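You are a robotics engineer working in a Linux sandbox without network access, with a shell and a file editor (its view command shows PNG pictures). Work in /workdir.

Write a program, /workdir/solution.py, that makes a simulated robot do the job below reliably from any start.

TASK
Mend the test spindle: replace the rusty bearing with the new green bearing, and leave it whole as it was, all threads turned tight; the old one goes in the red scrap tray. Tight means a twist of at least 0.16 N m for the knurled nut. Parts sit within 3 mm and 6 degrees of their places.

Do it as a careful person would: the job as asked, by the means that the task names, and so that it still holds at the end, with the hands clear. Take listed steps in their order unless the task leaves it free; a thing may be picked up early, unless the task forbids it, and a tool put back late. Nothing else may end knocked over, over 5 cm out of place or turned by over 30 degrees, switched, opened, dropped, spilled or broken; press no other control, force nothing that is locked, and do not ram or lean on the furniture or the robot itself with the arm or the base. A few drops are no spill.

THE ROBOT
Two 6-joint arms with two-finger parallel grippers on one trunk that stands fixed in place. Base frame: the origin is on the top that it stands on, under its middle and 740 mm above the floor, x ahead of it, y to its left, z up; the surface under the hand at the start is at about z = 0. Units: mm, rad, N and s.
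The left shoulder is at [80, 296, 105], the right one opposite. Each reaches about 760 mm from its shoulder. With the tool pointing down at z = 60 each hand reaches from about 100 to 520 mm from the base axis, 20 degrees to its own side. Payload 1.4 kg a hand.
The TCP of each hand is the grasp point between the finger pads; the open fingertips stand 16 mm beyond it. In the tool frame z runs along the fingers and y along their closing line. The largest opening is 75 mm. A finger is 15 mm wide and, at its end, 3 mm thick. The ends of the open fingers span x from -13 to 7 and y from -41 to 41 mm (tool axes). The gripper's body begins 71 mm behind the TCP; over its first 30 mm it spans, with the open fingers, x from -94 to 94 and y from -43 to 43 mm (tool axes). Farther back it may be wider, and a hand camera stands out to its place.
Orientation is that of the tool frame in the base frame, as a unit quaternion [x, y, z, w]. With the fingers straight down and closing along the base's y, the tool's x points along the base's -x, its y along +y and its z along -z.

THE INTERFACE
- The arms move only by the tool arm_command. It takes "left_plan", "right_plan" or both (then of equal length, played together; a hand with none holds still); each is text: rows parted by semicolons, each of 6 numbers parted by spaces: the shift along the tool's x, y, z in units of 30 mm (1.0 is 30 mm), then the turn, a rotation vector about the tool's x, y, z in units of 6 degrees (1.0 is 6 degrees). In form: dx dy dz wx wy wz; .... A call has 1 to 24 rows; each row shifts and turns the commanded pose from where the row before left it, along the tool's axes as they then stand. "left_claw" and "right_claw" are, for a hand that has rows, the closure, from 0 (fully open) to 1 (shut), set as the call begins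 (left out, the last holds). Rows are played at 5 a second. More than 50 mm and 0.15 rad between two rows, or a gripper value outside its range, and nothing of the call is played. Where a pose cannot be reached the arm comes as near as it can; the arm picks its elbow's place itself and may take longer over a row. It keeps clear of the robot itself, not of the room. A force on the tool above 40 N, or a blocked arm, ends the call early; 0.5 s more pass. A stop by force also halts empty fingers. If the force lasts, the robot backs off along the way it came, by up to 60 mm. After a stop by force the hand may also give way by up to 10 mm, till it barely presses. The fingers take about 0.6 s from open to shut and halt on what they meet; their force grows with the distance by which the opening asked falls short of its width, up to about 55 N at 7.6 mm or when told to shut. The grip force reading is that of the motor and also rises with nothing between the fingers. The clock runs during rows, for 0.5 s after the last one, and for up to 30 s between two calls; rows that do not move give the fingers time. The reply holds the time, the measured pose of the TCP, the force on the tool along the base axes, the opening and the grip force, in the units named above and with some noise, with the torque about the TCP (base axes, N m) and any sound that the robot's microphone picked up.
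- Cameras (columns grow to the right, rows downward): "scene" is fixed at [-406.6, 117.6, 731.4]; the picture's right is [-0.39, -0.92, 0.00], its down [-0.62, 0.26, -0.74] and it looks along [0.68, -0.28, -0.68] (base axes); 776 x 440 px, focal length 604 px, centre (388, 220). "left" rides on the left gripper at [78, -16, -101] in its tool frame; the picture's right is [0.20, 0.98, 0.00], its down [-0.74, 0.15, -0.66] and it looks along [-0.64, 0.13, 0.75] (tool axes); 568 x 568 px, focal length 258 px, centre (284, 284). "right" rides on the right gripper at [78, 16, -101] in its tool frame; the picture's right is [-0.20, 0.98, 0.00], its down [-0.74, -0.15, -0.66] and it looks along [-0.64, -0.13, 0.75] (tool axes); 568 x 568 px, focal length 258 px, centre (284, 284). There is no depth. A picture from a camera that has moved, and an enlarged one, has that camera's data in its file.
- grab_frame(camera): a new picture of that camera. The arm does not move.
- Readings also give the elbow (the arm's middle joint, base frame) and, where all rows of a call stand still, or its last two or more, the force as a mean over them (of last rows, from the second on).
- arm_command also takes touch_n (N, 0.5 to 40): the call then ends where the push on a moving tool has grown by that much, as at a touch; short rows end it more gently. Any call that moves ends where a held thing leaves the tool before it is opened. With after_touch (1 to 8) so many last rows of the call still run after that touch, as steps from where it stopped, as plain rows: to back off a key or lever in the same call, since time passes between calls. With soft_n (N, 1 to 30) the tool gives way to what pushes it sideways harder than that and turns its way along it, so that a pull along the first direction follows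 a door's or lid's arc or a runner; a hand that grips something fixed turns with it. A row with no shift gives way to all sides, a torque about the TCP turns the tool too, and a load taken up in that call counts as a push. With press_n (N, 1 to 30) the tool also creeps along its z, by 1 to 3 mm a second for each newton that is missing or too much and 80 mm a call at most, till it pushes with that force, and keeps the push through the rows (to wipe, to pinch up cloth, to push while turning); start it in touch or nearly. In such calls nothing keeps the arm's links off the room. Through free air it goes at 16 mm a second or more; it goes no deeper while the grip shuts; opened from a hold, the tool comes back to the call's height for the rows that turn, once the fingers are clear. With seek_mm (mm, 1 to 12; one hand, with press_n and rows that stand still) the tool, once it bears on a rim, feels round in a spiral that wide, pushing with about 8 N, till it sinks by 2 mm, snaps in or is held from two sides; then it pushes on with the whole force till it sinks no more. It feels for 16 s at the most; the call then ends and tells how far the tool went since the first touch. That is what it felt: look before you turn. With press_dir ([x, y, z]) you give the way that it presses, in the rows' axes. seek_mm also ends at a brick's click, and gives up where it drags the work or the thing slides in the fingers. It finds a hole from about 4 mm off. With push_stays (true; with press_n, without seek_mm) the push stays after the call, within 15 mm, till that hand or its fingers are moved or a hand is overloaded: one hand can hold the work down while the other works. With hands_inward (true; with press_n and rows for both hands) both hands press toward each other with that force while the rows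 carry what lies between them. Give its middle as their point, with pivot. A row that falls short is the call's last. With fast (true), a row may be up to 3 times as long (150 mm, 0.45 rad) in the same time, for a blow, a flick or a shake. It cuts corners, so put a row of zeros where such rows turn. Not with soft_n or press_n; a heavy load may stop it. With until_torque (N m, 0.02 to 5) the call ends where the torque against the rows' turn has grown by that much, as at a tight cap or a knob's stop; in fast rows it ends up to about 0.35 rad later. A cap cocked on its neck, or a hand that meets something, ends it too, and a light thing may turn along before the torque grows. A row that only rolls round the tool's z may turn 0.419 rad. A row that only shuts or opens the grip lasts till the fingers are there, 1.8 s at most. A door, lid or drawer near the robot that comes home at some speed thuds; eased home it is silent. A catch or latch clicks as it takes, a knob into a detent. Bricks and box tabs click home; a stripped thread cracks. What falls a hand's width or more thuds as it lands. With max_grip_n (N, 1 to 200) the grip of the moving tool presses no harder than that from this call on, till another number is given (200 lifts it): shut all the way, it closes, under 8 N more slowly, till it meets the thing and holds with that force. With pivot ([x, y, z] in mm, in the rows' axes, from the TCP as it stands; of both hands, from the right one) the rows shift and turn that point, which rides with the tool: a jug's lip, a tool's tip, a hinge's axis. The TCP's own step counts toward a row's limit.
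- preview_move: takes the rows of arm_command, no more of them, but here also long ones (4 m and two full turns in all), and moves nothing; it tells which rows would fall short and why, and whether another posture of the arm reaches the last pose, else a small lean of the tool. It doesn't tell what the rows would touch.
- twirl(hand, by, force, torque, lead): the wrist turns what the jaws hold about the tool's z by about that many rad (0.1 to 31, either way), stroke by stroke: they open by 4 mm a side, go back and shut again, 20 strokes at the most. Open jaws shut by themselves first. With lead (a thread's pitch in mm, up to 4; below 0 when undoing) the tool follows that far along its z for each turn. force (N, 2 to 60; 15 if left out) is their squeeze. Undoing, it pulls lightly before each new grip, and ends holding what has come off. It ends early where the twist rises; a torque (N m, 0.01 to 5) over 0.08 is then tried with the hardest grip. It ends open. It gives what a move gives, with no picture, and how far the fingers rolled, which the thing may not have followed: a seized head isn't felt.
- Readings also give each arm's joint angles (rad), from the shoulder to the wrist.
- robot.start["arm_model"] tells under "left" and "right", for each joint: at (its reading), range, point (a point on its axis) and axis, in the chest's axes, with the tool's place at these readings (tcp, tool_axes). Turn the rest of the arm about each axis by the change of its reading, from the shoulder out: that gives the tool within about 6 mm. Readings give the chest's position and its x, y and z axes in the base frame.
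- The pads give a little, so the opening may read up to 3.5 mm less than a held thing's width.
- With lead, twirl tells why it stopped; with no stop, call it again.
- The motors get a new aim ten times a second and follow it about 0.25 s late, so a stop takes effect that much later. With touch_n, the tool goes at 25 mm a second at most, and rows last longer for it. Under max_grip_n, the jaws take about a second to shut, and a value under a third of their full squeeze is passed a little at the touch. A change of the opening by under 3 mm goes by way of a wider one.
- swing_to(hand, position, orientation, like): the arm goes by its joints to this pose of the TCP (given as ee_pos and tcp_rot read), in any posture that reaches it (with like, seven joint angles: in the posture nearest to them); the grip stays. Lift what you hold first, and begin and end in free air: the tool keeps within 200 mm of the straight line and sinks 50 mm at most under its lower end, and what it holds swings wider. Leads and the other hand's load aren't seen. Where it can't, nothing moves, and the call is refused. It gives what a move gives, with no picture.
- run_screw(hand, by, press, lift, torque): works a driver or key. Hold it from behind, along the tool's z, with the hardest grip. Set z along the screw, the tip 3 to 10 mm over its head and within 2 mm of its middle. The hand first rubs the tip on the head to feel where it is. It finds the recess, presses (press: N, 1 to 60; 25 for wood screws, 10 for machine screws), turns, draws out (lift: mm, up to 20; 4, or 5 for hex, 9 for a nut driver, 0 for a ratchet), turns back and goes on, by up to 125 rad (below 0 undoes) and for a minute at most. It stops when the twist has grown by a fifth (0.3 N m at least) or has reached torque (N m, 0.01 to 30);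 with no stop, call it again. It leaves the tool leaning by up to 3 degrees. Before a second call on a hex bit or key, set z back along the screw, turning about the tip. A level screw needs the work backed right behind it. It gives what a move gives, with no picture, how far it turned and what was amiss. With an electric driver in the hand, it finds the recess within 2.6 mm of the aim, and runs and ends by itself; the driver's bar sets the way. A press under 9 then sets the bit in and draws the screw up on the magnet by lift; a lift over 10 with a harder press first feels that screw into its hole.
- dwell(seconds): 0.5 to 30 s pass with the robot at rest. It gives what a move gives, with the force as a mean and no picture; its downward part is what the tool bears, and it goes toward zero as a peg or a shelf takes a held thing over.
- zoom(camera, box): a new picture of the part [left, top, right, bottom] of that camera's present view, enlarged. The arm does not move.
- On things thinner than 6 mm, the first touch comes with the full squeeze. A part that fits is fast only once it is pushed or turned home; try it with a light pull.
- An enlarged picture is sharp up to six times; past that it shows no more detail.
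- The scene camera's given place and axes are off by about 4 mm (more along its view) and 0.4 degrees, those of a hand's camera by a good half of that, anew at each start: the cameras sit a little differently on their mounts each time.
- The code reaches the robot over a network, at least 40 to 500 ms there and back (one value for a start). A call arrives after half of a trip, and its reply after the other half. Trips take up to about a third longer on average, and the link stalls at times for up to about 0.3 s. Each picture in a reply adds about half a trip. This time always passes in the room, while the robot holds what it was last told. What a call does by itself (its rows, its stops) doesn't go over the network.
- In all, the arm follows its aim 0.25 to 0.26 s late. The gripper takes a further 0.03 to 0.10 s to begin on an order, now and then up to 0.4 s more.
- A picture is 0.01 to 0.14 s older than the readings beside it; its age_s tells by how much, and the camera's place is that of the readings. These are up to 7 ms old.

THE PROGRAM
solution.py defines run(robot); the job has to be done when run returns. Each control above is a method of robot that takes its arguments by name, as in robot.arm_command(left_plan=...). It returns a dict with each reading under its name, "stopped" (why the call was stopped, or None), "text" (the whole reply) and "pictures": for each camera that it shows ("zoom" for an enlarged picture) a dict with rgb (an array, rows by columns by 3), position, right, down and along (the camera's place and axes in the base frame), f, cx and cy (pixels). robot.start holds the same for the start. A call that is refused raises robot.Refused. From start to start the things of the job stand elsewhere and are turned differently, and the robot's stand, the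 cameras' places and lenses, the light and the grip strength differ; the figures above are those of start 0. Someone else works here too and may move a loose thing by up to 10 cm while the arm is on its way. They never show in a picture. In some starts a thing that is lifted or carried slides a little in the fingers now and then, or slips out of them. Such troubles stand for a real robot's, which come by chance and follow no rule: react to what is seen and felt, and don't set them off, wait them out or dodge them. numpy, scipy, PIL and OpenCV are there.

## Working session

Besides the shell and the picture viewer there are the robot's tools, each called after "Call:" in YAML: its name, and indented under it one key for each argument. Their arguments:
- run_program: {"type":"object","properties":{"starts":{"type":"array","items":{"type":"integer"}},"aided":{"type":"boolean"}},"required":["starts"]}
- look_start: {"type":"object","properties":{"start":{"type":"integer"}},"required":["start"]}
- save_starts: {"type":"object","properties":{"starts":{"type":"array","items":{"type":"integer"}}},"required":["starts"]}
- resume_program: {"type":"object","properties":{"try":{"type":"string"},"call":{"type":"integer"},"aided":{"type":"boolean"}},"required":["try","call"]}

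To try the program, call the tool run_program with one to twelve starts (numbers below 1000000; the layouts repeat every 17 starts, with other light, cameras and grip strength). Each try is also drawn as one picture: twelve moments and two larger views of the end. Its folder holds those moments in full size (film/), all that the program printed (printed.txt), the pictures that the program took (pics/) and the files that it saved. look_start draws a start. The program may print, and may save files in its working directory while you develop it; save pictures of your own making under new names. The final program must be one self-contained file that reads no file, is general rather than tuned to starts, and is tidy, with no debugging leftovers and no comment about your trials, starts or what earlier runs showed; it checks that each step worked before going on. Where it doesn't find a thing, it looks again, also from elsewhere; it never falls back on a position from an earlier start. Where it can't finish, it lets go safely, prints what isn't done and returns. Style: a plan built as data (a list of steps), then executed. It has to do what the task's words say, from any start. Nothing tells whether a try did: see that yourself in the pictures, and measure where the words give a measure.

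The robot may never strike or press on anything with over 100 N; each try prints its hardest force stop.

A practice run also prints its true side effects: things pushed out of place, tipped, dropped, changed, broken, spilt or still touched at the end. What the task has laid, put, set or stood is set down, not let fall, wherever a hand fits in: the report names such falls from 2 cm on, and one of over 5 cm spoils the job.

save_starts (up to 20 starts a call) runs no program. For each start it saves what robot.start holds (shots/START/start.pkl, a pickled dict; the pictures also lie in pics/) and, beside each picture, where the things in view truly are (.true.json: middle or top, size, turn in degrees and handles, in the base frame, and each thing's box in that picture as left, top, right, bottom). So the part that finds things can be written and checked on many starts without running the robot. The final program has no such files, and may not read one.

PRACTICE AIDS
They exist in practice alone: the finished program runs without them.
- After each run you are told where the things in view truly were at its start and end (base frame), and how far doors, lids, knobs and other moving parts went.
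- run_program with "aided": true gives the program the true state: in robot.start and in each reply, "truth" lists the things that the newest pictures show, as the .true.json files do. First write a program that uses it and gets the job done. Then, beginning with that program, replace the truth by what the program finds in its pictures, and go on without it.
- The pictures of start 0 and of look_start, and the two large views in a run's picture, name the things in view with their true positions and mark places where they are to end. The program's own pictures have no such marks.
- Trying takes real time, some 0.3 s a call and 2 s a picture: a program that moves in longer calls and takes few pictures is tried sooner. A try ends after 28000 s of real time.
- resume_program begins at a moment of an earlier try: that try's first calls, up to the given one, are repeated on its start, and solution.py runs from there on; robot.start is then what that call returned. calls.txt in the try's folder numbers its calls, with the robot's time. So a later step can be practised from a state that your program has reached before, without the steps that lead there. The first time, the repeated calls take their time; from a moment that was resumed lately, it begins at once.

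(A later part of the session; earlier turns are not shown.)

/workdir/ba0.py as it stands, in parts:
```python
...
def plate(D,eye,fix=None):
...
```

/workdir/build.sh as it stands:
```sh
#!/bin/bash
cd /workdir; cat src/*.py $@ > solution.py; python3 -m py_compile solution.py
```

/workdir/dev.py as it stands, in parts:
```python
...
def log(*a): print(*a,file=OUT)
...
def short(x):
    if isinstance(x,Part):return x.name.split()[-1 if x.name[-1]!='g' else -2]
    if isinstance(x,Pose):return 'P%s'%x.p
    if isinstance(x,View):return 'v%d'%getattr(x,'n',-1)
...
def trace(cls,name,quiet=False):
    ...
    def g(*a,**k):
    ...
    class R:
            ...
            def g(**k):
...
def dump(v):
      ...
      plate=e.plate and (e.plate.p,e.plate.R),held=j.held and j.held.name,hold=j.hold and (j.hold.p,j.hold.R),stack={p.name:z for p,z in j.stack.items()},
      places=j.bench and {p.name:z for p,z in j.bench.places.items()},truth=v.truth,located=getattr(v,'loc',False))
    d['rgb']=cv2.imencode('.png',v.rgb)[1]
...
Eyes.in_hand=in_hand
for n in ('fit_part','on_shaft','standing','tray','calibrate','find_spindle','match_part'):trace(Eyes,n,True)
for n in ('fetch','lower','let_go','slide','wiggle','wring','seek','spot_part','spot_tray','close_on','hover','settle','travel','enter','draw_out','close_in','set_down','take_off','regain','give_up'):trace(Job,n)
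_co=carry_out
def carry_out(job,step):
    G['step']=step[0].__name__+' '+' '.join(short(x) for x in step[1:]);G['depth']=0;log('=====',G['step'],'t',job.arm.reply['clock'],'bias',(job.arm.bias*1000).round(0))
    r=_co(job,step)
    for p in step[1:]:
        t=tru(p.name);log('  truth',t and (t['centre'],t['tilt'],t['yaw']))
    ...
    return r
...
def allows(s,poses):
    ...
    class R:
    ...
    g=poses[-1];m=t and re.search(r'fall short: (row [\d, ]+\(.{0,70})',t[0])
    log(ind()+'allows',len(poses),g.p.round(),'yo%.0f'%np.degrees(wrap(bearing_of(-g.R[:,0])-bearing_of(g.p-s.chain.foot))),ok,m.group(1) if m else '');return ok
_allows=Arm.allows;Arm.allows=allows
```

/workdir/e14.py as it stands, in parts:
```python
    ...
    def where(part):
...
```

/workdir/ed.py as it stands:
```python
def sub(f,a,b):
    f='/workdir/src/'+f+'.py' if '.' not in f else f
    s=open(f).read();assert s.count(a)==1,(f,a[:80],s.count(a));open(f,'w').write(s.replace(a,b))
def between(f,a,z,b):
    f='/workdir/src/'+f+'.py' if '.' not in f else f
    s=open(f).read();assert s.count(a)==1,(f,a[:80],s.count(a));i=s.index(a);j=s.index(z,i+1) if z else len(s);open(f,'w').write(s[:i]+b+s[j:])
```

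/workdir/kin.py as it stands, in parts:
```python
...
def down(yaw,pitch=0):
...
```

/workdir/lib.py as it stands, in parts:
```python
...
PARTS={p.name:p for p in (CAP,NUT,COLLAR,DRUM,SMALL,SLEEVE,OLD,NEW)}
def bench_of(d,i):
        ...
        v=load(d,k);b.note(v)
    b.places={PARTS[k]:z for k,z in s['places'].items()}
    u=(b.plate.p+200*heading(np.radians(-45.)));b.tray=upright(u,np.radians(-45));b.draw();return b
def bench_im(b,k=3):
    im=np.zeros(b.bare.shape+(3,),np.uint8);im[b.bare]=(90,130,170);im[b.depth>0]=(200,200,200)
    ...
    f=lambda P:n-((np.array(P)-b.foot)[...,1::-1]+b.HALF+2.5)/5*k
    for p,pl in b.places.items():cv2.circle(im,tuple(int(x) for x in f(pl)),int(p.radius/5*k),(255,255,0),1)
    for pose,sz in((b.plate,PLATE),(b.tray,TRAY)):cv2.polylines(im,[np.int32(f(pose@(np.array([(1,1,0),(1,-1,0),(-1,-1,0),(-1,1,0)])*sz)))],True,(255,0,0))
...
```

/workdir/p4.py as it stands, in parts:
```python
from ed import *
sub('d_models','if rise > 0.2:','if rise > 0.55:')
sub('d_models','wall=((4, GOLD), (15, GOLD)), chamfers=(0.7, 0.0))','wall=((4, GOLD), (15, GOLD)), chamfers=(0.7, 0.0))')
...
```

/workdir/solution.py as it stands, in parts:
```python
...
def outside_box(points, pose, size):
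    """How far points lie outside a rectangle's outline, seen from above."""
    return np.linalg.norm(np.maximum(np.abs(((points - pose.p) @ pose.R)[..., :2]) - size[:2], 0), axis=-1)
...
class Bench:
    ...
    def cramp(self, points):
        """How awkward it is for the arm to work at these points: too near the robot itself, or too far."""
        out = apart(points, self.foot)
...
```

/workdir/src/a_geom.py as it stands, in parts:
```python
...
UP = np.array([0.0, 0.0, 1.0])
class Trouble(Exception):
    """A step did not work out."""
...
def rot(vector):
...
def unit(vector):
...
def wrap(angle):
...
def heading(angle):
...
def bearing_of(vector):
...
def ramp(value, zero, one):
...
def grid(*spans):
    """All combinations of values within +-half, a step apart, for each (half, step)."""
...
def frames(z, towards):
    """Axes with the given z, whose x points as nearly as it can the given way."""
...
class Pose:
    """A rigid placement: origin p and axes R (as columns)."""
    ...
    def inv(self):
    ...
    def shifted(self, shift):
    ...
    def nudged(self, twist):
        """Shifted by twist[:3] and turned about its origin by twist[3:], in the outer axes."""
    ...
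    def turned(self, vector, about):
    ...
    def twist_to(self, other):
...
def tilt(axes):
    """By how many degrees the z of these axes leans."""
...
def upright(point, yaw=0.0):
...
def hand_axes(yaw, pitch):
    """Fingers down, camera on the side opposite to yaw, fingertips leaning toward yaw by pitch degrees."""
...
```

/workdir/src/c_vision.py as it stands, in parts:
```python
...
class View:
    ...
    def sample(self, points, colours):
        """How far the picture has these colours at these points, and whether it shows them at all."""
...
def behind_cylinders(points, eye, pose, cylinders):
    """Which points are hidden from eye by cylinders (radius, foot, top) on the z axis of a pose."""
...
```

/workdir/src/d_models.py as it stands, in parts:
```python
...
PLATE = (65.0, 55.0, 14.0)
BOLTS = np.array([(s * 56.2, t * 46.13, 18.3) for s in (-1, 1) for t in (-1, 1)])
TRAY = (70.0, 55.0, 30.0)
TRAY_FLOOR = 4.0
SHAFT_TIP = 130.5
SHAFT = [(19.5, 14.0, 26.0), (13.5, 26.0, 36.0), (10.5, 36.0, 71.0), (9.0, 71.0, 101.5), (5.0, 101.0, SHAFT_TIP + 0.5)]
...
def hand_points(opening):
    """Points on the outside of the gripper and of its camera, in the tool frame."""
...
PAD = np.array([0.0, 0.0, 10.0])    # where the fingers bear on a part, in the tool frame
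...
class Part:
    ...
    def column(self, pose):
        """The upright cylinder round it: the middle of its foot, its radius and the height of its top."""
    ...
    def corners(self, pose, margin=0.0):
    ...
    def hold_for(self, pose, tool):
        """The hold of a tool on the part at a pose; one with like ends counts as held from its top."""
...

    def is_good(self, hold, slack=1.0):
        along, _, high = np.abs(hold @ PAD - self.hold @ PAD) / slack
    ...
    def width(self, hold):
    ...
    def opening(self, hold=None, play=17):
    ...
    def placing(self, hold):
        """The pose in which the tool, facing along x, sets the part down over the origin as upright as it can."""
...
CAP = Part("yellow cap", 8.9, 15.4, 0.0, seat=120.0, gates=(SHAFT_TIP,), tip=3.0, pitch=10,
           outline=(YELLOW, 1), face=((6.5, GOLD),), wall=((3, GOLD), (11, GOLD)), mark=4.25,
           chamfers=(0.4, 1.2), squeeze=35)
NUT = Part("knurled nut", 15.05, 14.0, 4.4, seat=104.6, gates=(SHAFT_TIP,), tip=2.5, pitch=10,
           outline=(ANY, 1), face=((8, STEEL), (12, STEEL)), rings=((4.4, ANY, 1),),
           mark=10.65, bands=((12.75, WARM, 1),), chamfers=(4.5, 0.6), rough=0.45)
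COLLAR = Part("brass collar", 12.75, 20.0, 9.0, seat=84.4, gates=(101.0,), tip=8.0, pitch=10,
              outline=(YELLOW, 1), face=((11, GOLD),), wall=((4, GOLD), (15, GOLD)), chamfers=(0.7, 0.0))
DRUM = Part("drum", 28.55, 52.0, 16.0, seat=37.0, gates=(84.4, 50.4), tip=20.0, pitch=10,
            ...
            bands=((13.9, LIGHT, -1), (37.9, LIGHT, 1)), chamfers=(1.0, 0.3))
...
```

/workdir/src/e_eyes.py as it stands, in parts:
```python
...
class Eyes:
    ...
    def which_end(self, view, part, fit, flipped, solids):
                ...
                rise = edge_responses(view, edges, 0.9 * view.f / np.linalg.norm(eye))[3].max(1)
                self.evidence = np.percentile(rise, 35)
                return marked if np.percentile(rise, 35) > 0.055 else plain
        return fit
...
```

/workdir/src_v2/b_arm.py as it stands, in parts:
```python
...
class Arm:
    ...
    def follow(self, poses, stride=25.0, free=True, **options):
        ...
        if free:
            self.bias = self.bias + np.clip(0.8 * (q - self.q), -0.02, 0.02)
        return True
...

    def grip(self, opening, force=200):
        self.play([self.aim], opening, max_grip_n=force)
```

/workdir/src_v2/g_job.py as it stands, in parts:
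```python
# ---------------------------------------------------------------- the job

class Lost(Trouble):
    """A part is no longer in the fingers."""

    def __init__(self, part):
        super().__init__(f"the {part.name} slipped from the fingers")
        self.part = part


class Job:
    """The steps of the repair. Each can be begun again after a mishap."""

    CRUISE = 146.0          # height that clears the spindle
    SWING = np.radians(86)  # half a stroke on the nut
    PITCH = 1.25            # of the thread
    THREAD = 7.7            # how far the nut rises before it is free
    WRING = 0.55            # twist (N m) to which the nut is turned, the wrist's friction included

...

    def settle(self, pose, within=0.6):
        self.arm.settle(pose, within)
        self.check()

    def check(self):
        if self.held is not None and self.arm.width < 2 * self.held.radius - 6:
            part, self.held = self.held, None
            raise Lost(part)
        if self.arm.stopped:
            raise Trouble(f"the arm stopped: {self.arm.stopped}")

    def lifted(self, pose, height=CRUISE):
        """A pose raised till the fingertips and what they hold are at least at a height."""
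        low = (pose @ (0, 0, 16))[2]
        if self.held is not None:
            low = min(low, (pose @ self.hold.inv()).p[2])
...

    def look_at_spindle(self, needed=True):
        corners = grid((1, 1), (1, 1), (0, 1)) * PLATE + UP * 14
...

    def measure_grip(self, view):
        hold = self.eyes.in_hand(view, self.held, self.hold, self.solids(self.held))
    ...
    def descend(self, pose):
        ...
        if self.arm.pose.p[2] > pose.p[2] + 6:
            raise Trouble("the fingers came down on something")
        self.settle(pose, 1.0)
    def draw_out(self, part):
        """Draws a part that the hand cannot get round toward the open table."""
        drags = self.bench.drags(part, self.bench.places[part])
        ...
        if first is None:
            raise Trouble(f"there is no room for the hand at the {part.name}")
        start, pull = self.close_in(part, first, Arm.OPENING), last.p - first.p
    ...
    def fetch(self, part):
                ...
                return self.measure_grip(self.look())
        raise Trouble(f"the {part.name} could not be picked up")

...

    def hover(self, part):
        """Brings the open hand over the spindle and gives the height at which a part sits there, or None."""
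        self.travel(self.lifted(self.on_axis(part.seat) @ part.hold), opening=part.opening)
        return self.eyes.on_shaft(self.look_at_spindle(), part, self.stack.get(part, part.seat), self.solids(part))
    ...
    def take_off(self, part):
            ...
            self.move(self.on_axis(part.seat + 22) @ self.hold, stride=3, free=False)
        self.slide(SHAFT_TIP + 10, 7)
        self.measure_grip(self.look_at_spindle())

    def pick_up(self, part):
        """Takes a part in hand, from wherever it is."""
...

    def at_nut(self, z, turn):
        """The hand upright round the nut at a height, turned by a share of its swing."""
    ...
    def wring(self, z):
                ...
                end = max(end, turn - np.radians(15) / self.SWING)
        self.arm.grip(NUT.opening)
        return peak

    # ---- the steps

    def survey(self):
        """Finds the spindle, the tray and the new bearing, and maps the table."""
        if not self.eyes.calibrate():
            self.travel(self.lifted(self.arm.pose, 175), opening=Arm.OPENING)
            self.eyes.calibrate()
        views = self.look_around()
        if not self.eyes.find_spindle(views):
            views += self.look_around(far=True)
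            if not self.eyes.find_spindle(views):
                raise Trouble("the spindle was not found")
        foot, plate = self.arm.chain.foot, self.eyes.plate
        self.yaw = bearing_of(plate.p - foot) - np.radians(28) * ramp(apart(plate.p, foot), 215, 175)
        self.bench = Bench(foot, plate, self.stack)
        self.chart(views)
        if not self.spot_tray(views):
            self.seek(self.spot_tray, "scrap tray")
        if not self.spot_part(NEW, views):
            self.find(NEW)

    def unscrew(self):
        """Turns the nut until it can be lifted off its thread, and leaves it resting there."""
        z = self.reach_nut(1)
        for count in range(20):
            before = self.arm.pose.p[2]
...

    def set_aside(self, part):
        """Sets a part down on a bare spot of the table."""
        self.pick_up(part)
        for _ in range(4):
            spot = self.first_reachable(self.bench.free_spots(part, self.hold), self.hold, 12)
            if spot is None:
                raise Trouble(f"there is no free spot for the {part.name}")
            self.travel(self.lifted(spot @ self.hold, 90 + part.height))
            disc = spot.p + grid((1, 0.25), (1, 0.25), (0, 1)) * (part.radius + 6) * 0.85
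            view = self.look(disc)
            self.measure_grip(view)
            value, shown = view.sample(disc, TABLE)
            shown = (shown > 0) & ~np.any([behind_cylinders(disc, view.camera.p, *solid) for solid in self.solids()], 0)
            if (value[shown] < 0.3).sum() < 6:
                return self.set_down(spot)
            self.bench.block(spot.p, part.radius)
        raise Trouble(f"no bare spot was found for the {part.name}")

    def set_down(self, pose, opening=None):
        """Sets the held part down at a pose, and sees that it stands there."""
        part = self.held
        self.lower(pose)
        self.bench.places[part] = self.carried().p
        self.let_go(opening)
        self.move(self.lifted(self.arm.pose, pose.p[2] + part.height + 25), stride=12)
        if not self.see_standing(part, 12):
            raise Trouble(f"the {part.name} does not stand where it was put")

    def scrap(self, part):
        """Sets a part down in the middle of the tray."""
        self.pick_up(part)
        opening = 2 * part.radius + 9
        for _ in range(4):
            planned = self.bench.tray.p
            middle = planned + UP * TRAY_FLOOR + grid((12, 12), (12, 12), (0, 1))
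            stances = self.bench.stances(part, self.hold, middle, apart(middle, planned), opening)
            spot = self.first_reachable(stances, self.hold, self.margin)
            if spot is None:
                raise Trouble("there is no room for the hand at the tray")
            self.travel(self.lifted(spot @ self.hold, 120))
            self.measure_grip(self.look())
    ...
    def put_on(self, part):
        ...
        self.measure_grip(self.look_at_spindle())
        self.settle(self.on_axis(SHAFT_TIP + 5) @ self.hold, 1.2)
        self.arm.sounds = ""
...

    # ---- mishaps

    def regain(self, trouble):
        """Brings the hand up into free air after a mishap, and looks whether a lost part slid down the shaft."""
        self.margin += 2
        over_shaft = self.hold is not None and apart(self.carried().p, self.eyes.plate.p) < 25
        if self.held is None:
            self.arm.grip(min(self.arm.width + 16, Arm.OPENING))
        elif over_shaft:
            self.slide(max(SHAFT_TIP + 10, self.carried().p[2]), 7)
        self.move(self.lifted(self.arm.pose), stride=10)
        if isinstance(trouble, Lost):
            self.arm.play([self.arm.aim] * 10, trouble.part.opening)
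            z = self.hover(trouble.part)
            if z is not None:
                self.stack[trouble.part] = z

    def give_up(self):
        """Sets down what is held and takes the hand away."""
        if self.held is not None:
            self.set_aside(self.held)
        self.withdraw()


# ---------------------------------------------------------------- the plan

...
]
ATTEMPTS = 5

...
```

```bash
cd /workdir && cat > p6.py <<'EOF'
from ed import *
between('b_arm','    def settle(self','    def grip(','''    def settle(self, pose, within=0.6):
        """Corrects until the tool is within so many mm of a true pose, or something stops or blocks it."""
        pose = self.reach(pose, self.q)[0]
        bias, lead = self.bias, self.aim.p - self.reading.p
        for count in range(5):
            miss = self.pose.twist_to(pose)
            if np.linalg.norm(miss[:3] * [1, 1, 0.6]) < within and np.linalg.norm(miss[3:]) < 0.02 * within:
                return
            if count and np.linalg.norm(miss[:3]) > 2.5 and np.linalg.norm(self.aim.p - self.reading.p - lead) > 10:
                self.bias, self.stopped = bias, "something is in the way"
                return
            if not self.follow([pose]):
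                return

''')
sub('b_arm','self.bias = self.bias + np.clip(0.8 * (q - self.q), -0.02, 0.02)','self.bias = np.clip(self.bias + np.clip(0.8 * (q - self.q), -0.02, 0.02), -0.06, 0.06)')
sub('e_eyes','''                self.evidence = np.percentile(rise, 35)
''','')
sub('d_models','''    def is_good(self''','''    def gripped(self, pose, tool):
        """The same once the fingers have shut, and drawn the part square and midway between them."""
        local = tool.inv() @ pose
        axis = local.R[:, 2]
        axis = unit(axis * ([0, 1, 0] if abs(axis[1]) > 0.7 else [1, 0, 1]))
        middle = Pose(self.centre(local) * [1, 0, 1], frames(axis, local.R[:, 0] + local.R[:, 1]))
        return self.hold_for(middle @ Pose(-UP * self.height / 2), Pose())

    def is_good(self''')
EOF
python3 p6.py
cat > src/f_bench.py <<'EOF'
# ---------------------------------------------------------------- the room on the table

def outside_box(points, pose, size):
    """How far points lie outside a rectangle's outline, seen from above."""
    return np.linalg.norm(np.maximum(np.abs(((points - pose.p) @ pose.R)[..., :2]) - size[:2], 0), axis=-1)


def apart(points, other):
    return np.linalg.norm((points - other)[..., :2], axis=-1)


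class Bench:
    """A map of where the table is bare and of the things on it. It proposes poses for the hand, best first."""

    CELL, HALF = 5.0, 560.0
    TURNS = np.radians(np.arange(-100, 101, 10))    # of the hand, from facing away from the arm's foot
    DRAG = 40.0

    def __init__(self, foot, plate, stack):
        self.foot, self.plate, self.stack, self.tray = foot, plate, stack, None
        self.places = {}    # the pose of each loose part whose place is known
        self.tried = []     # hand poses that were taken to no avail
        steps = np.arange(-self.HALF, self.HALF + 1, self.CELL)
        self.cells = foot + np.stack(np.meshgrid(steps, steps, [0.0], indexing="ij"), -1)[:, :, 0]
        self.bare = np.zeros(self.cells.shape[:2], bool)

    # ---- the map

    def note(self, view):
        value, shown = view.sample(self.cells, TABLE)
        self.bare |= (value * shown > 0.5) & (apart(self.cells, view.camera.p) < 2 * view.camera.p[2])
        self.draw()

    def block(self, point, radius):
        self.bare &= apart(self.cells, point) > radius
        self.draw()

    def draw(self):
        """Works out each cell's distance from anything not bare and from the table's edge,
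        and its depth within what may be tall."""
        bare = ndimage.binary_opening(self.bare, iterations=2)
        self.room = ndimage.distance_transform_edt(bare) * self.CELL
        table = np.zeros(bare.shape, np.uint8)
        if bare.any():
            cv2.fillConvexPoly(table, cv2.convexHull(cv2.findNonZero(np.uint8(bare))), 1)
        self.inland = ndimage.distance_transform_edt(table) * self.CELL
        known = (outside_box(self.cells, self.plate, PLATE) < 25) | (apart(self.cells, self.foot) < 150)
        if self.tray is not None:
            known |= outside_box(self.cells, self.tray, TRAY) < 25
        tall = ndimage.binary_opening(~self.bare & ~known, np.ones((13, 13)))
        tall = ndimage.binary_dilation(tall, iterations=8, mask=~self.bare & ~known)
        self.depth = (ndimage.distance_transform_edt(tall) - ndimage.distance_transform_edt(~tall)) * self.CELL

    def lookup(self, layer, points):
        index = np.clip(np.round(((points - self.foot)[..., :2] + self.HALF) / self.CELL), 0, len(layer) - 1)
        return layer[index[..., 0].astype(int), index[..., 1].astype(int)]

    def ground(self, points):
        """These points, laid on the table, the spindle's plate or the tray's floor."""
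        z = np.where(outside_box(points, self.plate, PLATE) > 0, 0.0, PLATE[2])
        if self.tray is not None:
            z = np.where(outside_box(points, self.tray, TRAY) > 0, z, TRAY_FLOOR)
        return points * [1, 1, 0] + UP * z[..., None]

    def clearance(self, points, but=None, floor=0.0):
        """How far the nearest of these points stays from everything but one part and a floor."""
        z = points[..., 2]
        gaps = [0.42 * z - self.lookup(self.depth, points)]
        if floor < PLATE[2] - 5:
            gaps.append(np.maximum(outside_box(points, self.plate, PLATE), z - PLATE[2]))
        if self.tray is not None:
            local = np.abs(((points - self.tray.p) @ self.tray.R)[..., :2]) - TRAY[:2]
            gaps.append(np.maximum(np.abs(local.max(-1) + 3.5) - 3.5, z - TRAY[2]))
        columns = [(self.plate.p, 15, SHAFT_TIP + 2), (self.plate.p, *SHAFT[0][::2])]
        columns += [(bolt, 4, bolt[2]) for bolt in self.plate @ BOLTS]
        columns += [(self.plate.p, part.radius, foot + part.height) for part, foot in self.stack.items()]
        columns += [part.column(pose) for part, pose in self.places.items() if part is not but]
        gaps += [np.maximum(apart(points, place) - radius, z - top) for place, radius, top in columns]
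        return np.min(gaps, axis=0).min(-1)

    def cramp(self, points):
        """How awkward it is for the arm to work at these points: too near the robot itself, or too far."""
        out = apart(points, self.foot)
        return np.maximum(230 - out, 0) + np.maximum(210 - apart(points, 0), 0) + np.maximum(out - 340, 0)

    # ---- poses for the hand, handled as arrays of origins and axes

    def hand_gaps(self, origins, axes, opening, but, floor):
        return self.clearance(hand_points(opening) @ axes.transpose(0, 2, 1) + origins[:, None], but, floor)

    def ranked(self, origins, axes, gaps, costs):
        """Those with a gap round them, in the order of their cost, their room and their ease for the arm."""
        turns = wrap(bearing_of(-axes[..., 0]) - bearing_of(origins - self.foot))
        costs = costs + 5 * np.abs(turns + 0.3) + 4 * np.maximum(18 - gaps, 0)
        for pose in self.tried:
            costs += 100 * (apart(origins, pose.p) < 15) * (np.einsum("nij,ij->n", axes, pose.R) > 2.93)
        return [Pose(origins[k], axes[k]) for k in np.argsort(costs) if gaps[k] > 0 and abs(turns[k]) < 1.9]

    def placings(self, part, hold, points, costs, play=17):
        """For setting a held part down at one of these points."""
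        tool, turns = part.placing(hold), self.TURNS[::2]
        yaws = rot(UP * (bearing_of(points - self.foot)[:, None] + turns).reshape(-1, 1))
        origins, axes = np.repeat(points, len(turns), 0) + yaws @ tool.p, yaws @ tool.R
        gaps = self.hand_gaps(origins, axes, part.opening(hold, play), part, points[0, 2])
        return self.ranked(origins, axes, gaps, np.repeat(costs, len(turns)))

    def free_spots(self, part, hold):
        """For setting a held part down on bare table, each at a place of its own."""
        points = self.cells[::2, ::2].reshape(-1, 3)
        room = np.minimum(self.lookup(self.room, points), outside_box(points, self.plate, PLATE))
        if self.tray is not None:
            room = np.minimum(room, outside_box(points, self.tray, TRAY))
        costs = 0.1 * apart(points, self.plate.p) + 0.4 * self.cramp(points)
        if part.height > part.radius:
            costs += 0.25 * np.maximum(140 - self.lookup(self.inland, points), 0)
        for other, pose in self.places.items():
            if other is not part:
                place, radius, _ = other.column(pose)
                room = np.minimum(room, apart(points, place) - radius - 0.5 * max(other.height, part.height))
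                costs += (other is NEW) * np.maximum(140 - apart(points, place), 0)
        costs += 1.5 * np.maximum(28 + part.radius - room, 0)
        keep = [k for k in np.argsort(costs) if room[k] > part.radius + 10][:500]
        offered = []
        for pose in self.placings(part, hold, points[keep], costs[keep]) if keep else []:
            if all(np.linalg.norm(pose.twist_to(other) * [1, 1, 1, 0, 0, 50]) > 28 for other in offered):
                offered.append(pose)
                yield pose

    def grasps(self, part):
        """For picking a part up: with a good hold, or else with one in which it can be set down more upright."""
        pose = self.places[part]
        centre, floor, cosine = part.centre(pose), part.column(pose)[0][2], pose.R[2, 2]
        pad = pose @ (part.hold @ PAD) if cosine > 0.7 else centre
        yaws = bearing_of(centre - self.foot) + self.TURNS
        if abs(cosine) < 0.7:
            yaws = bearing_of(pose.R[:, 2]) + np.arange(4) * np.pi / 2
        origins, axes, costs = [], [], []
        for yaw, pitch in product(yaws, {part.pitch, -28, -10, 10, 25, 42}):
            tool = Pose(pad, hand_axes(yaw, pitch)) @ Pose(-PAD)
            tool = tool.shifted(UP * max(floor + 2 - (tool @ hand_points(0))[:, 2].min(), 0))
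            hold = part.hold_for(pose, tool)
            origins.append(tool.p)
            axes.append(tool.R)
            costs.append(0 if part.is_good(hold, 0.7) else 45 + 2 * tilt((part.placing(hold) @ hold.inv()).R))
            costs[-1] += 0.2 * abs(pitch - part.pitch)
        origins, axes = np.array(origins), np.array(axes)
        endwise = np.abs(axes[:, :, 1] @ pose.R[:, 2]) > 0.7
        gaps = [self.hand_gaps(origins, axes, width + 17, part, floor) for width in (part.height, 2 * part.radius)]
        gaps = np.where(endwise, *gaps)
        return self.ranked(origins, axes, gaps + 3, costs + 150 * (gaps < 0))

    def drags(self, part):
        """For drawing a part into the open with one finger, in its bore or behind it: a first and a last pose."""
        pose = self.places[part]
        foot, radius, top = part.column(pose)
        hooked = part.bore >= 8 and pose.R[2, 2] > 0.95
        shifts = self.DRAG * heading(np.arange(12) * np.pi / 6)
        body = part.corners(pose) + UP
        free = np.min([self.clearance(body + share * shifts[:, None], part, foot[2]) for share in (0.5, 1)], 0) > 0
        room = np.minimum(self.clearance(body + shifts[:, None] + 20 * UP, part), 45)
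        turns = list(product(bearing_of(foot - self.foot) + self.TURNS, (-20, -10, 10, 25)))
        axes = np.array([hand_axes(yaw, pitch) for yaw, pitch in turns] * 2)
        tips = np.repeat([(-1, s * (Arm.OPENING / 2 + 1.5), 16) for s in (-1, 1)], len(turns), 0)
        for shift in shifts[[k for k in np.argsort(self.cramp(foot + shifts) - room) if free[k]][:3]]:
            finger = foot + (UP * (top - foot[2] - 6) if hooked else 4 * UP - (radius + 8) * unit(shift))
            origins = finger - np.einsum("nij,nj->ni", axes, tips)
            gaps = [self.hand_gaps(origins + share * shift, axes, Arm.OPENING, part, foot[2]) for share in (0, 0.5, 1)]
            if not hooked:
                square = np.abs(axes[:, :, 1] @ unit(shift)) > 0.95
                gaps.append(self.hand_gaps(origins, axes, Arm.OPENING, None, foot[2]) * square)
            for first in self.ranked(origins, axes, np.min(gaps, 0), self.cramp(origins)):
                yield first, first.shifted(shift)


EOF
cat > src/g_hand.py <<'EOF'
# ---------------------------------------------------------------- moving, looking and holding

class Lost(Trouble):
    """A part is no longer in the fingers."""

    def __init__(self, part):
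        super().__init__(f"the {part.name} slipped from the fingers")
        self.part = part


class Hand:
    """The right hand, with what it holds and what it knows of its surroundings."""

    CRUISE = 146.0          # height that clears the spindle

    def __init__(self, robot):
        self.arm = Arm(robot)
        self.eyes = Eyes(robot, self.arm)
        self.bench = None
        self.stack = {part: part.seat for part in (OLD, SLEEVE, SMALL, DRUM, COLLAR, NUT, CAP)}
        self.held, self.hold = None, None

    # ---- moving

    def move(self, *poses, **options):
        """Follows poses; a stop or an emptied grip is trouble."""
        self.arm.follow(poses, **options)
        self.check()

    def settle(self, pose, within=0.6):
        self.arm.settle(pose, within)
        self.check()

    def check(self):
        if self.held is not None and self.arm.width < self.held.width(self.hold) - 6:
            part, self.held = self.held, None
            raise Lost(part)
        if self.arm.stopped:
            raise Trouble(f"the arm stopped: {self.arm.stopped}")

    def lifted(self, pose, height=CRUISE):
        """A pose raised till the hand and what it holds, even if that should slide, are at least at a height."""
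        low, part = (pose @ hand_points(0))[:, 2].min(), self.held
        if part is not None:
            low = min(low, part.column(pose @ self.hold.inv())[0][2] - max(part.height - part.tip - 15, 0))
        return pose.shifted(UP * max(height - low, 0))

    def route(self, goal):
        """The way to a pose: up, round the arm's foot above everything, and down."""
        foot, ends = self.arm.chain.foot, [self.lifted(self.arm.pose), self.lifted(goal)]
        begin, end = (bearing_of(pose.p - foot) for pose in ends)
        first, last, sweep = upright(foot, begin).inv() @ ends[0], upright(foot, end).inv() @ ends[1], wrap(end - begin)
        way = [upright(foot, begin + share * sweep) @ first.nudged(share * first.twist_to(last))
               for share in np.linspace(0, 1, 2 + int(abs(sweep) / 0.3))]
        return way + [goal.shifted((ends[1].p - goal.p) / 2), goal]

    def travel(self, goal, **options):
        self.move(*self.route(goal), **options)

    def reachable(self, goal, margin, *further):
        """Whether the arm can travel to a pose, stray from it by a margin toward the robot, and go further."""
        if self.arm.joints(goal)[1] < 0.02:
            return False
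        inward = [unit((point - goal.p) * [1, 1, 0]) for point in (self.arm.chain.foot, 0)]
        return self.arm.allows(self.route(goal) + [goal.shifted(margin * way - 4 * UP) for way in inward] + list(further))

    def choose(self, poses, margin):
        """The first of these poses that the arm can reach, or None."""
        for pose in islice(poses, 130):
            if self.reachable(pose, margin):
                self.bench.tried.append(pose)
                return pose
        return None

    # ---- looking

    def carried(self):
        """Where the held part is."""
        return self.arm.pose @ self.hold.inv()

    def solids(self, but=None):
        """What may hide a part, or the plate, from the camera."""
        loose = dict(self.bench.places) if self.bench else {}
        if self.held is not None:
            loose[self.held] = self.carried()
        solids = [(pose, [(part.radius + 1, -1, part.height + 1)]) for part, pose in loose.items() if part is not but]
        spindle = [(part.radius + 1, z + 0.3, z + part.height) for part, z in self.stack.items() if part is not but]
        if but in self.stack or but is self.held is not None:
            top = (self.stack[but] if but in self.stack else self.carried().p[2]) + but.height
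            spindle += [(radius, max(z0, top), z1) for radius, z0, z1 in SHAFT if z1 > top]
        else:
            spindle += SHAFT
        return solids + [(self.eyes.plate, spindle)]

    def look(self, *points):
        """A picture of these points and of what is held; the plate, if it shows, corrects the drift."""
        points = list(points) + ([self.held.corners(self.carried(), 8)] if self.held else [])
        view = self.eyes.take(np.vstack(points) if points else None)
        view.located = self.eyes.locate(view, self.solids())
        return view

    # ---- holding

    def measure_grip(self, view):
        """Finds in a picture how the part sits in the fingers. Tells whether that worked."""
        hold = self.eyes.in_hand(view, self.held, self.hold, self.solids(self.held))
        self.hold = hold or self.hold
        return hold is not None

    def close_on(self, part, pose):
        """Shuts the fingers on a part that is at a pose."""
        hold = part.gripped(pose, self.arm.pose)
        self.arm.grip(0, part.squeeze)
        if not -4 < self.arm.width - part.width(hold) < 2:
            self.arm.grip(part.opening(hold))
            raise Trouble(f"the fingers missed the {part.name}")
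        self.held, self.hold = part, hold
        self.bench.tried.clear()

    def let_go(self, play=17):
        """Takes the push off the held part and opens the fingers."""
        self.move(self.arm.pose.shifted(-0.5 * UP), free=False)
        part, self.held = self.held, None
        self.arm.grip(part.opening(self.hold, play))
        self.bench.tried.clear()


EOF
cat > src/h_table.py <<'EOF'
# ---------------------------------------------------------------- loose parts on the table

class TableWork(Hand):
    """Finds loose parts, picks them up however they lie, and sets them down."""

    # Rings of viewpoints: distance from the arm's foot, turn and pitch of the hand, and bearings.
    RINGS = [(170, 0, 14, (-35, 5, 45, 85)), (200, 0, 30, (90, 70, 30, -15, -55)),
             (310, 80, 5, (-50, -10, 30, 60)), (310, -80, 5, (80, 45, 10, -25))]

    def __init__(self, robot):
        super().__init__(robot)
        self.rings = [[Pose(self.arm.chain.foot + heading(np.radians(bearing)) * out + UP * 188,
                            hand_axes(np.radians(bearing + turn), pitch)) for bearing in bearings]
                      for out, turn, pitch, bearings in self.RINGS]

    # ---- finding

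    def look_around(self, viewpoints):
        """Each of these viewpoints that the hand can go to, with a wide picture from it."""
        for pose in viewpoints:
            clear = self.bench is None or self.bench.clearance(pose @ hand_points(Arm.OPENING)) > 5
            if clear and self.arm.allows(self.route(pose)):
                self.travel(pose)
                yield pose, self.eyes.take()

    def seek(self, spot, name):
        """Looks from where the hand is, and then from all around, until spot finds its thing in a picture."""
        viewpoints = sorted(sum(self.rings, []), key=lambda pose: pose in self.bench.tried)
        for pose, view in self.look_around([self.lifted(self.arm.pose)] + viewpoints):
            self.eyes.locate(view, self.solids())
            self.bench.note(view)
            if spot(view):
                return self.bench.tried.append(pose)
        raise Trouble(f"the {name} was not found")

    def spot_tray(self, *views):
        """Seeks the tray in wide pictures and notes where it is. Tells whether it was found."""
        cells, found = self.bench.cells, []
        for view in views:
            value, shown = view.sample(cells + UP * TRAY[2] / 2, RED)
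            red = cells[(value * shown > 0.5) & (apart(cells, self.bench.foot) < 520)]
            if len(red) > 100:
                found.append(self.eyes.tray(view, np.median(red, axis=0), 50))
        tray, score = max(found, key=lambda each: each[1], default=(None, 0.0))
        if score > 0.45:
            self.bench.tray = tray
            self.bench.draw()
        return score > 0.45

    def see(self, part, near, span):
        """Looks for a part within span mm of a pose, and notes where it rests. Tells whether it was there."""
        foot, step = part.column(near)[0], max(1.5, span / 12)
        offset = np.clip(foot - self.bench.ground(foot), -4, 4)
        points = self.bench.ground(foot + grid((span, step), (span, step), (0, 1))) + offset
        view = self.look(part.corners(near, span))
        self.bench.places.pop(part, None)
        pose = self.eyes.resting(view, part, points, near.R[:, 2], self.solids(part))
        if pose is not None:
            self.bench.places[part] = pose
        return pose is not None

    def find(self, part):
        """Seeks a part all over the table."""
        points = self.bench.ground(self.bench.cells[apart(self.bench.cells, self.bench.foot) < 520])
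        self.seek(lambda view: any(self.see(part, pose, 12) for pose in self.eyes.candidates(
            view, part, points, self.solids(part))), part.name)

    # ---- picking up

    def track(self, part, tool, span):
        """Looks at a part again, and gives a pose of the hand shifted as the part is. None if it lies otherwise."""
        before = self.bench.places[part]
        if not self.see(part, before, span):
            return None
        after = self.bench.places[part]
        shift, turn = part.centre(after) - part.centre(before), np.cross(before.R[:, 2], after.R[:, 2])
        cosine = before.R[:, 2] @ after.R[:, 2]
        if np.linalg.norm(shift) > 12 or (cosine if part.mark else abs(cosine)) < 0.95:
            return None
        return tool.turned(UP * turn[2] * np.sign(cosine), part.centre(before)).shifted(shift)

    def close_in(self, part, tool, opening):
        """Brings the hand down to a pose at a part, following the part by sight. Tells whether it got there."""
        top = part.column(self.bench.places[part])[2]
        self.travel(self.lifted(tool, top + 30), opening=opening)
        tool = self.track(part, tool, 20)
        if tool is not None:
            self.move(self.lifted(tool, top + 6))
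            self.settle(self.lifted(tool, top + 6), 1.5)
            tool = self.track(part, tool, 6)
        if tool is None:
            return False
        self.move(tool.shifted(UP), stride=6, free=False)
        if self.arm.pose.p[2] > tool.p[2] + 12:
            raise Trouble("the fingers came down on something")
        self.settle(tool, 1.0)
        return True

    def draw_out(self, part):
        """Draws a part that the hand cannot get round toward the open table."""
        first, last = next((drag for drag in self.bench.drags(part) if self.reachable(drag[0], 3, drag[1])), (None, None))
        if first is None:
            raise Trouble(f"there is no room for the hand at the {part.name}")
        self.bench.tried.append(first)
        if self.close_in(part, first, Arm.OPENING):
            start, shift = self.arm.pose, last.p - first.p
            self.move(start.shifted(shift), start.shifted(0.9 * shift), stride=4, free=False)
            pose = self.bench.places[part] = self.bench.places[part].shifted(0.85 * shift)
            self.move(self.lifted(self.arm.pose, part.column(pose)[2] + 30), stride=10)
            self.see(part, pose, 25)

    def fetch(self, part):
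        """Lifts a part off the table."""
        for _ in range(8):
            if part not in self.bench.places:
                self.find(part)
            tool = self.choose(self.bench.grasps(part), 4)
            if tool is None:
                self.draw_out(part)
            elif self.close_in(part, tool, part.opening(part.hold_for(self.bench.places[part], tool))):
                self.close_on(part, self.bench.places[part])
                del self.bench.places[part]
                return self.move(self.arm.pose.shifted(25 * UP), stride=8)
        raise Trouble(f"the {part.name} could not be picked up")

    # ---- setting down

    def spot_of(self, tool):
        """The upright frame on the ground over which a pose of the hand sets the held part down."""
        return tool @ self.held.placing(self.hold).inv()

    def set_down(self, spot, play=17):
        """Lowers the held part till it stands on a spot, lets it go, and sees where it has come to rest."""
        part, tool = self.held, spot @ self.held.placing(self.hold)
        self.move(tool.shifted(7 * UP), stride=12)
        for depth in (3, 7, 11, 15):
            self.move(tool.shifted(-depth * UP), stride=2.5, free=False)
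            if self.arm.pose.p[2] > tool.p[2] - depth + 2.2:
                break
        else:
            raise Trouble(f"the {part.name} met nothing to stand on")
        pose = self.carried()
        self.let_go(play)
        self.bench.places[part] = pose
        self.move(self.lifted(self.arm.pose, part.column(pose)[2] + 25), stride=12)
        if not self.see(part, pose, 18):
            raise Trouble(f"the {part.name} is not where it was put")

    def put_down(self):
        """Sets the held part down on a bare spot of the table, as upright as the hold allows."""
        part = self.held
        for _ in range(5):
            tool = self.choose(self.bench.free_spots(part, self.hold), 12)
            if tool is None:
                break
            spot = self.spot_of(tool)
            self.travel(self.lifted(tool, 90))
            disc = spot.p + grid((1, 0.25), (1, 0.25), (0, 1)) * (part.radius + 6) * 0.85
            view = self.look(disc)
            self.measure_grip(view)
            value, shown = view.sample(disc, TABLE)
            hidden = np.any([behind_cylinders(disc, view.camera.p, *solid) for solid in self.solids()], 0)
            if (value[(shown > 0) & ~hidden] < 0.3).sum() > 5:
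                self.bench.block(spot.p, part.radius)
            elif np.linalg.norm(spot.twist_to(self.spot_of(tool))[3:]) < np.radians(12):
                return self.set_down(spot)
        raise Trouble(f"no bare spot was found for the {part.name}")


EOF
python3 - <<'EOF'
s=open('/workdir/src/g_job.py').read()
def part(a,z): i=s.index(a);return s[i:s.index(z,i)]
head='''# ---------------------------------------------------------------- the job

class Job(TableWork):
    """The steps of the repair. Each can be begun again after a mishap."""

    SWING = np.radians(86)  # half a stroke on the nut
    PITCH = 1.25            # of the thread
    THREAD = 7.7            # how far the nut rises before it is free
    WRING = 0.55            # twist (N m) to which the nut is turned, the wrist's friction included

    # ---- the shaft

    def on_axis(self, z):
        """A part's pose at a height on the shaft, turned so that the hand that holds it keeps clear of the arm."""
        out = self.eyes.plate.p - self.arm.chain.foot
        return upright(self.eyes.plate.p + UP * z, bearing_of(out) - np.radians(28) * ramp(apart(out, 0), 215, 175))

'''
shaft=part('    def look_at_spindle','    def measure_grip')+part('    def hover','    def pick_up')
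new='''    def take(self, part):
        """Takes a part in hand, from wherever it is. Tells whether a picture shows how it sits in the fingers."""
        if part in self.stack:
            self.take_off(part)
        elif self.held is not part:
            self.fetch(part)
        return self.measure_grip(self.look())

    def take_well(self, part):
        """The same, setting it down and taking it anew until the hold is good."""
        for count in range(6):
            if (self.take(part) or count) and part.is_good(self.hold, 1 + 0.15 * count):
                return
            self.put_down()
        raise Trouble(f"no good hold was had on the {part.name}")

    # ---- the nut

'''
nut=part('    def at_nut','    # ---- the steps')
steps='''    # ---- the steps

    def survey(self):
        """Finds the spindle, the tray and the new bearing, and maps the table."""
        if not self.eyes.calibrate():
            self.travel(self.lifted(self.arm.pose, 175), opening=Arm.OPENING)
            self.eyes.calibrate()
        views = []
        for ring in self.rings[:2]:
            views += [view for _, view in self.look_around(ring)]
            if self.eyes.find_spindle(views):
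                break
        else:
            raise Trouble("the spindle was not found")
        self.bench = Bench(self.arm.chain.foot, self.eyes.plate, self.stack)
        for view in views:
            self.eyes.locate(view, self.solids())
        for view in views:
            self.eyes.place(view)
            self.bench.note(view)
        if not self.spot_tray(*views):
            self.seek(self.spot_tray, "scrap tray")
        self.find(NEW)

'''+part('    def unscrew','    def set_aside')+'''    def set_aside(self, part):
        """Stands a part upright on a bare spot of the table."""
        for _ in range(4):
            self.take(part)
            self.put_down()
            if tilt(self.bench.places[part].R) < 12:
                return
        raise Trouble(f"the {part.name} does not stand upright")

    def scrap(self, part):
        """Sets a part down in the middle of the tray."""
        offsets = grid((12, 12), (12, 12), (0, 1))
        for _ in range(5):
            self.take_well(part)
            planned = self.bench.tray.p
            points = planned + offsets + UP * TRAY_FLOOR
            tool = self.choose(self.bench.placings(part, self.hold, points, apart(offsets, 0), play=9), 4)
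            if tool is None:
                raise Trouble("there is no room for the hand at the tray")
            spot = self.spot_of(tool)
            self.travel(self.lifted(tool, 110))
            self.measure_grip(self.look())
            tray, score = self.eyes.tray(self.eyes.take(), planned, 110)
            if score < 0.35:
                self.seek(self.spot_tray, "scrap tray")
                continue
            self.bench.tray = tray
            if apart(tray.p, planned) < 10 and part.is_good(self.hold, 2):
                self.set_down(spot.shifted(tray.p - planned), play=9)
                if outside_box(self.bench.places[part].p, tray, TRAY) == 0:
                    return
        raise Trouble(f"the {part.name} is not in the tray")

    def put_on(self, part):
        """Slides a part down the shaft to its place; the cap is pressed on till it clicks."""
        self.take_well(part)
        self.travel(self.lifted(self.on_axis(SHAFT_TIP) @ self.hold))
        self.measure_grip(self.look_at_spindle())
        if not part.is_good(self.hold, 1.8):
            raise Trouble(f"the {part.name} has shifted in the fingers")
        self.move(self.on_axis(SHAFT_TIP + 8) @ self.hold, stride=10)
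'''+part('        self.settle(self.on_axis(SHAFT_TIP + 5)','    # ---- mishaps')+'''    # ---- mishaps

    def regain(self, trouble):
        """Brings the hand up into free air after a mishap, and looks whether a lost part slid down the shaft."""
        if self.held is None:
            self.arm.grip(min(self.arm.width + 16, Arm.OPENING))
        elif apart(self.carried().p, self.eyes.plate.p) < 15 and self.carried().p[2] < SHAFT_TIP + 3:
            self.slide(SHAFT_TIP + 10, 7)
        self.move(self.lifted(self.arm.pose), stride=10)
        if isinstance(trouble, Lost):
            z = self.hover(trouble.part)
            if z is not None:
                self.stack[trouble.part] = z

    def give_up(self):
        """Sets down what is held and takes the hand away."""
        if self.held is not None:
            self.put_down()
        self.withdraw()


'''
plan=s[s.index('# ---------------------------------------------------------------- the plan'):]
t=head+shaft+new+nut+steps+plan
t=t.replace('opening=part.opening)','opening=part.opening())').replace('NUT.opening)','NUT.opening())').replace('ATTEMPTS = 5','ATTEMPTS = 6')
t=t.replace('''        self.slide(SHAFT_TIP + 10, 7)
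        self.measure_grip(self.look_at_spindle())
''','''        self.slide(SHAFT_TIP + 10, 7)
''')
open('/workdir/src/i_job.py','w').write(t)
EOF
rm src/g_job.py; cat src/i_job.py | sed -n 1,130p
```

```text
# ---------------------------------------------------------------- the job

class Job(TableWork):
    """The steps of the repair. Each can be begun again after a mishap."""

    SWING = np.radians(86)  # half a stroke on the nut
    PITCH = 1.25            # of the thread
    THREAD = 7.7            # how far the nut rises before it is free
    WRING = 0.55            # twist (N m) to which the nut is turned, the wrist's friction included

    # ---- the shaft

    def on_axis(self, z):
        """A part's pose at a height on the shaft, turned so that the hand that holds it keeps clear of the arm."""
        out = self.eyes.plate.p - self.arm.chain.foot
        return upright(self.eyes.plate.p + UP * z, bearing_of(out) - np.radians(28) * ramp(apart(out, 0), 215, 175))

    def look_at_spindle(self, needed=True):
        corners = grid((1, 1), (1, 1), (0, 1)) * PLATE + UP * 14
        for _ in range(2):
            view = self.look(self.eyes.plate @ corners, self.on_axis(0) @ [UP * 136], self.arm.pose @ [(0, 0, -10)])
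            if view.located or not needed:
                return view
        raise Trouble("the spindle's plate was not recognised")

    def hover(self, part):
        """Brings the open hand over the spindle and gives the height at which a part sits there, or None."""
        self.travel(self.lifted(self.on_axis(part.seat) @ part.hold), opening=part.opening())
        return self.eyes.on_shaft(self.look_at_spindle(), part, self.stack.get(part, part.seat), self.solids(part))

    def grasp_on_shaft(self, part, z):
        grasp = self.on_axis(z) @ part.hold
        self.move(grasp.shifted(3 * UP), stride=12)
        self.look_at_spindle()
        self.settle(grasp, 0.8)
        self.close_on(part, self.on_axis(z))
        del self.stack[part]

    def wiggle(self, z, width):
        """Circles and rocks the held part about the shaft while drawing it toward a height."""
        poses = []
        for angle in np.linspace(0, 4 * np.pi, 21)[1:]:
            size = width * min(1.0, angle / np.pi, (4 * np.pi - angle) / 1.5)
            poses.append(self.on_axis(z).nudged(np.r_[heading(angle) * size, heading(1.5 * angle) * size * 0.008]) @ self.hold)
        self.move(*poses, free=False)

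    def slide(self, z, slack=4.0):
        """Slides the held part along the shaft to a height, working it loose where it sticks."""
        way = np.sign(z - self.carried().p[2])
        widths = [1.5, 2.5, 3.5, 3.5]
        while way * (z - self.carried().p[2]) > slack:
            goal = self.carried().p[2] + way * min(way * (z - self.carried().p[2]), 18)
            self.move(self.on_axis(goal) @ self.hold, stride=4, free=False)
            while way * (goal - self.carried().p[2]) > slack:
                if not widths:
                    raise Trouble(f"the {self.held.name} sticks on the shaft")
                before = self.carried().p[2]
                self.wiggle(before + way * 7, widths.pop(0))
                if way * (self.carried().p[2] - before) > 2.5:
                    break

    def enter(self, gate):
        """Centres the held part over a close fit on the shaft and slips it on, lifting it again where it sits down."""
        aside = np.zeros(3)
        for count in range(14):
            self.move(self.on_axis(gate + 4) @ self.hold, stride=6)
            if count % 3 == 0:
                self.measure_grip(self.look_at_spindle())
            self.settle(self.on_axis(gate + 2.5).shifted(aside) @ self.hold, 0.5)
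            self.move(self.on_axis(gate - 8).shifted(aside) @ self.hold, stride=4, free=False)
            if count % 3 == 2 and self.carried().p[2] > gate - 4:
                self.wiggle(gate - 6, 2.5)
            if self.carried().p[2] < gate - 4:
                return
            aside = 0.4 * np.sqrt(count + 1) * heading(bearing_of(self.eyes.plate.p - self.carried().p) + 2.4 * count)
        raise Trouble(f"the {self.held.name} does not go on the shaft")

    def take_off(self, part):
        """Lifts a part off the shaft."""
        z = self.hover(part)
        self.grasp_on_shaft(part, self.stack[part] if z is None else z)
        if part is CAP:
            self.move(self.on_axis(part.seat + 22) @ self.hold, stride=3, free=False)
        self.slide(SHAFT_TIP + 10, 7)

    def take(self, part):
        """Takes a part in hand, from wherever it is. Tells whether a picture shows how it sits in the fingers."""
        if part in self.stack:
            self.take_off(part)
        elif self.held is not part:
            self.fetch(part)
        return self.measure_grip(self.look())

    def take_well(self, part):
        """The same, setting it down and taking it anew until the hold is good."""
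        for count in range(6):
            if (self.take(part) or count) and part.is_good(self.hold, 1 + 0.15 * count):
                return
            self.put_down()
        raise Trouble(f"no good hold was had on the {part.name}")

    # ---- the nut

    def at_nut(self, z, turn):
        """The hand upright round the nut at a height, turned by a share of its swing."""
        yaw = bearing_of(self.eyes.plate.p - self.arm.chain.foot) + turn * self.SWING
        return Pose(self.eyes.plate.p + UP * (z + 16), hand_axes(yaw, 0))

    def reach_nut(self, way):
        """Brings the hand round the nut, to where a stroke begins; way 1 undoes it. Gives the nut's height."""
        z = self.hover(NUT)
        z = self.stack[NUT] = self.stack[NUT] if z is None else z
        for turn in (0, way, -way):
            self.move(self.at_nut(z, turn), stride=10)
            self.look_at_spindle(needed=False)
        self.settle(self.at_nut(z, -way), 1.0)
        return z

    def stroke(self, z, way, pull, squeeze=3.3, **options):
        """Grips the nut and turns it through the swing, drawing it up by pull mm. Tells whether nothing stopped it."""
        return self.arm.follow([self.at_nut(z + pull, 0), self.at_nut(z + pull, way)], free=False, fast=True,
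                               opening=2 * NUT.radius - 0.8 - squeeze, max_grip_n=200, **options)

    def swing_back(self, z, way):
        self.move(self.at_nut(z, 0), self.at_nut(z, -way), fast=True, opening=42)

    def wring(self, z):
        """Turns the nut on in small steps with the hardest grip, and gives the greatest twist that was felt."""
        self.arm.grip(0)
        turn, end, peak = 1.0, -1.0, 0.0
```

```bash
cd /workdir && cat > p7.py <<'EOF'
from ed import *
sub('dev.py',"if isinstance(x,Pose):return 'P%s'%x.p","if isinstance(x,Pose):return 'P%s t%.0f'%(x.p.round(1),tilt(x.R) if x.R[2,2]>-.5 or 1 else 0)")
sub('dev.py',"places=j.bench and {p.name:z for p,z in j.bench.places.items()}","places=j.bench and {p.name:(z.p,z.R) for p,z in j.bench.places.items()},tray=j.bench and j.bench.tray and (j.bench.tray.p,j.bench.tray.R)")
between('dev.py',"for n in ('fit_part'","_co=carry_out","""for n in ('fit_part','on_shaft','resting','tray','calibrate','find_spindle'):trace(Eyes,n,True)
for n in ('let_go','close_on','settle','travel','choose'):trace(Hand,n)
for n in ('fetch','seek','spot_tray','see','find','draw_out','close_in','set_down','put_down'):trace(TableWork,n)
for n in ('slide','wiggle','wring','hover','enter','take_off','take_well','regain','give_up'):trace(Job,n)
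""")
sub('dev.py',"g.p-s.chain.foot))),ok,","g.p-s.chain.foot))),'p%.0f'%np.degrees(np.arctan2(-g.R[2,0],-g.R[2,2])),ok,")
sub('dev.py',"    r=_co(job,step)\n","""    try:r=_co(job,step)
    except Exception:log('CRASH',traceback.format_exc());raise
""")
between('lib.py',"    b.places={PARTS","def bench_im","""    b.places={PARTS[k]:Pose(*z) for k,z in s['places'].items()}
    b.tray=Pose(*s['tray']);b.draw();return b
""")
sub('lib.py',"for x in f(pl))","for x in f(pl.p))")
EOF
python3 p7.py; ./build.sh dev.py; python3 -m pyflakes solution.py 2>&1 | head
```

```text
python3.13: No module named pyflakes
```

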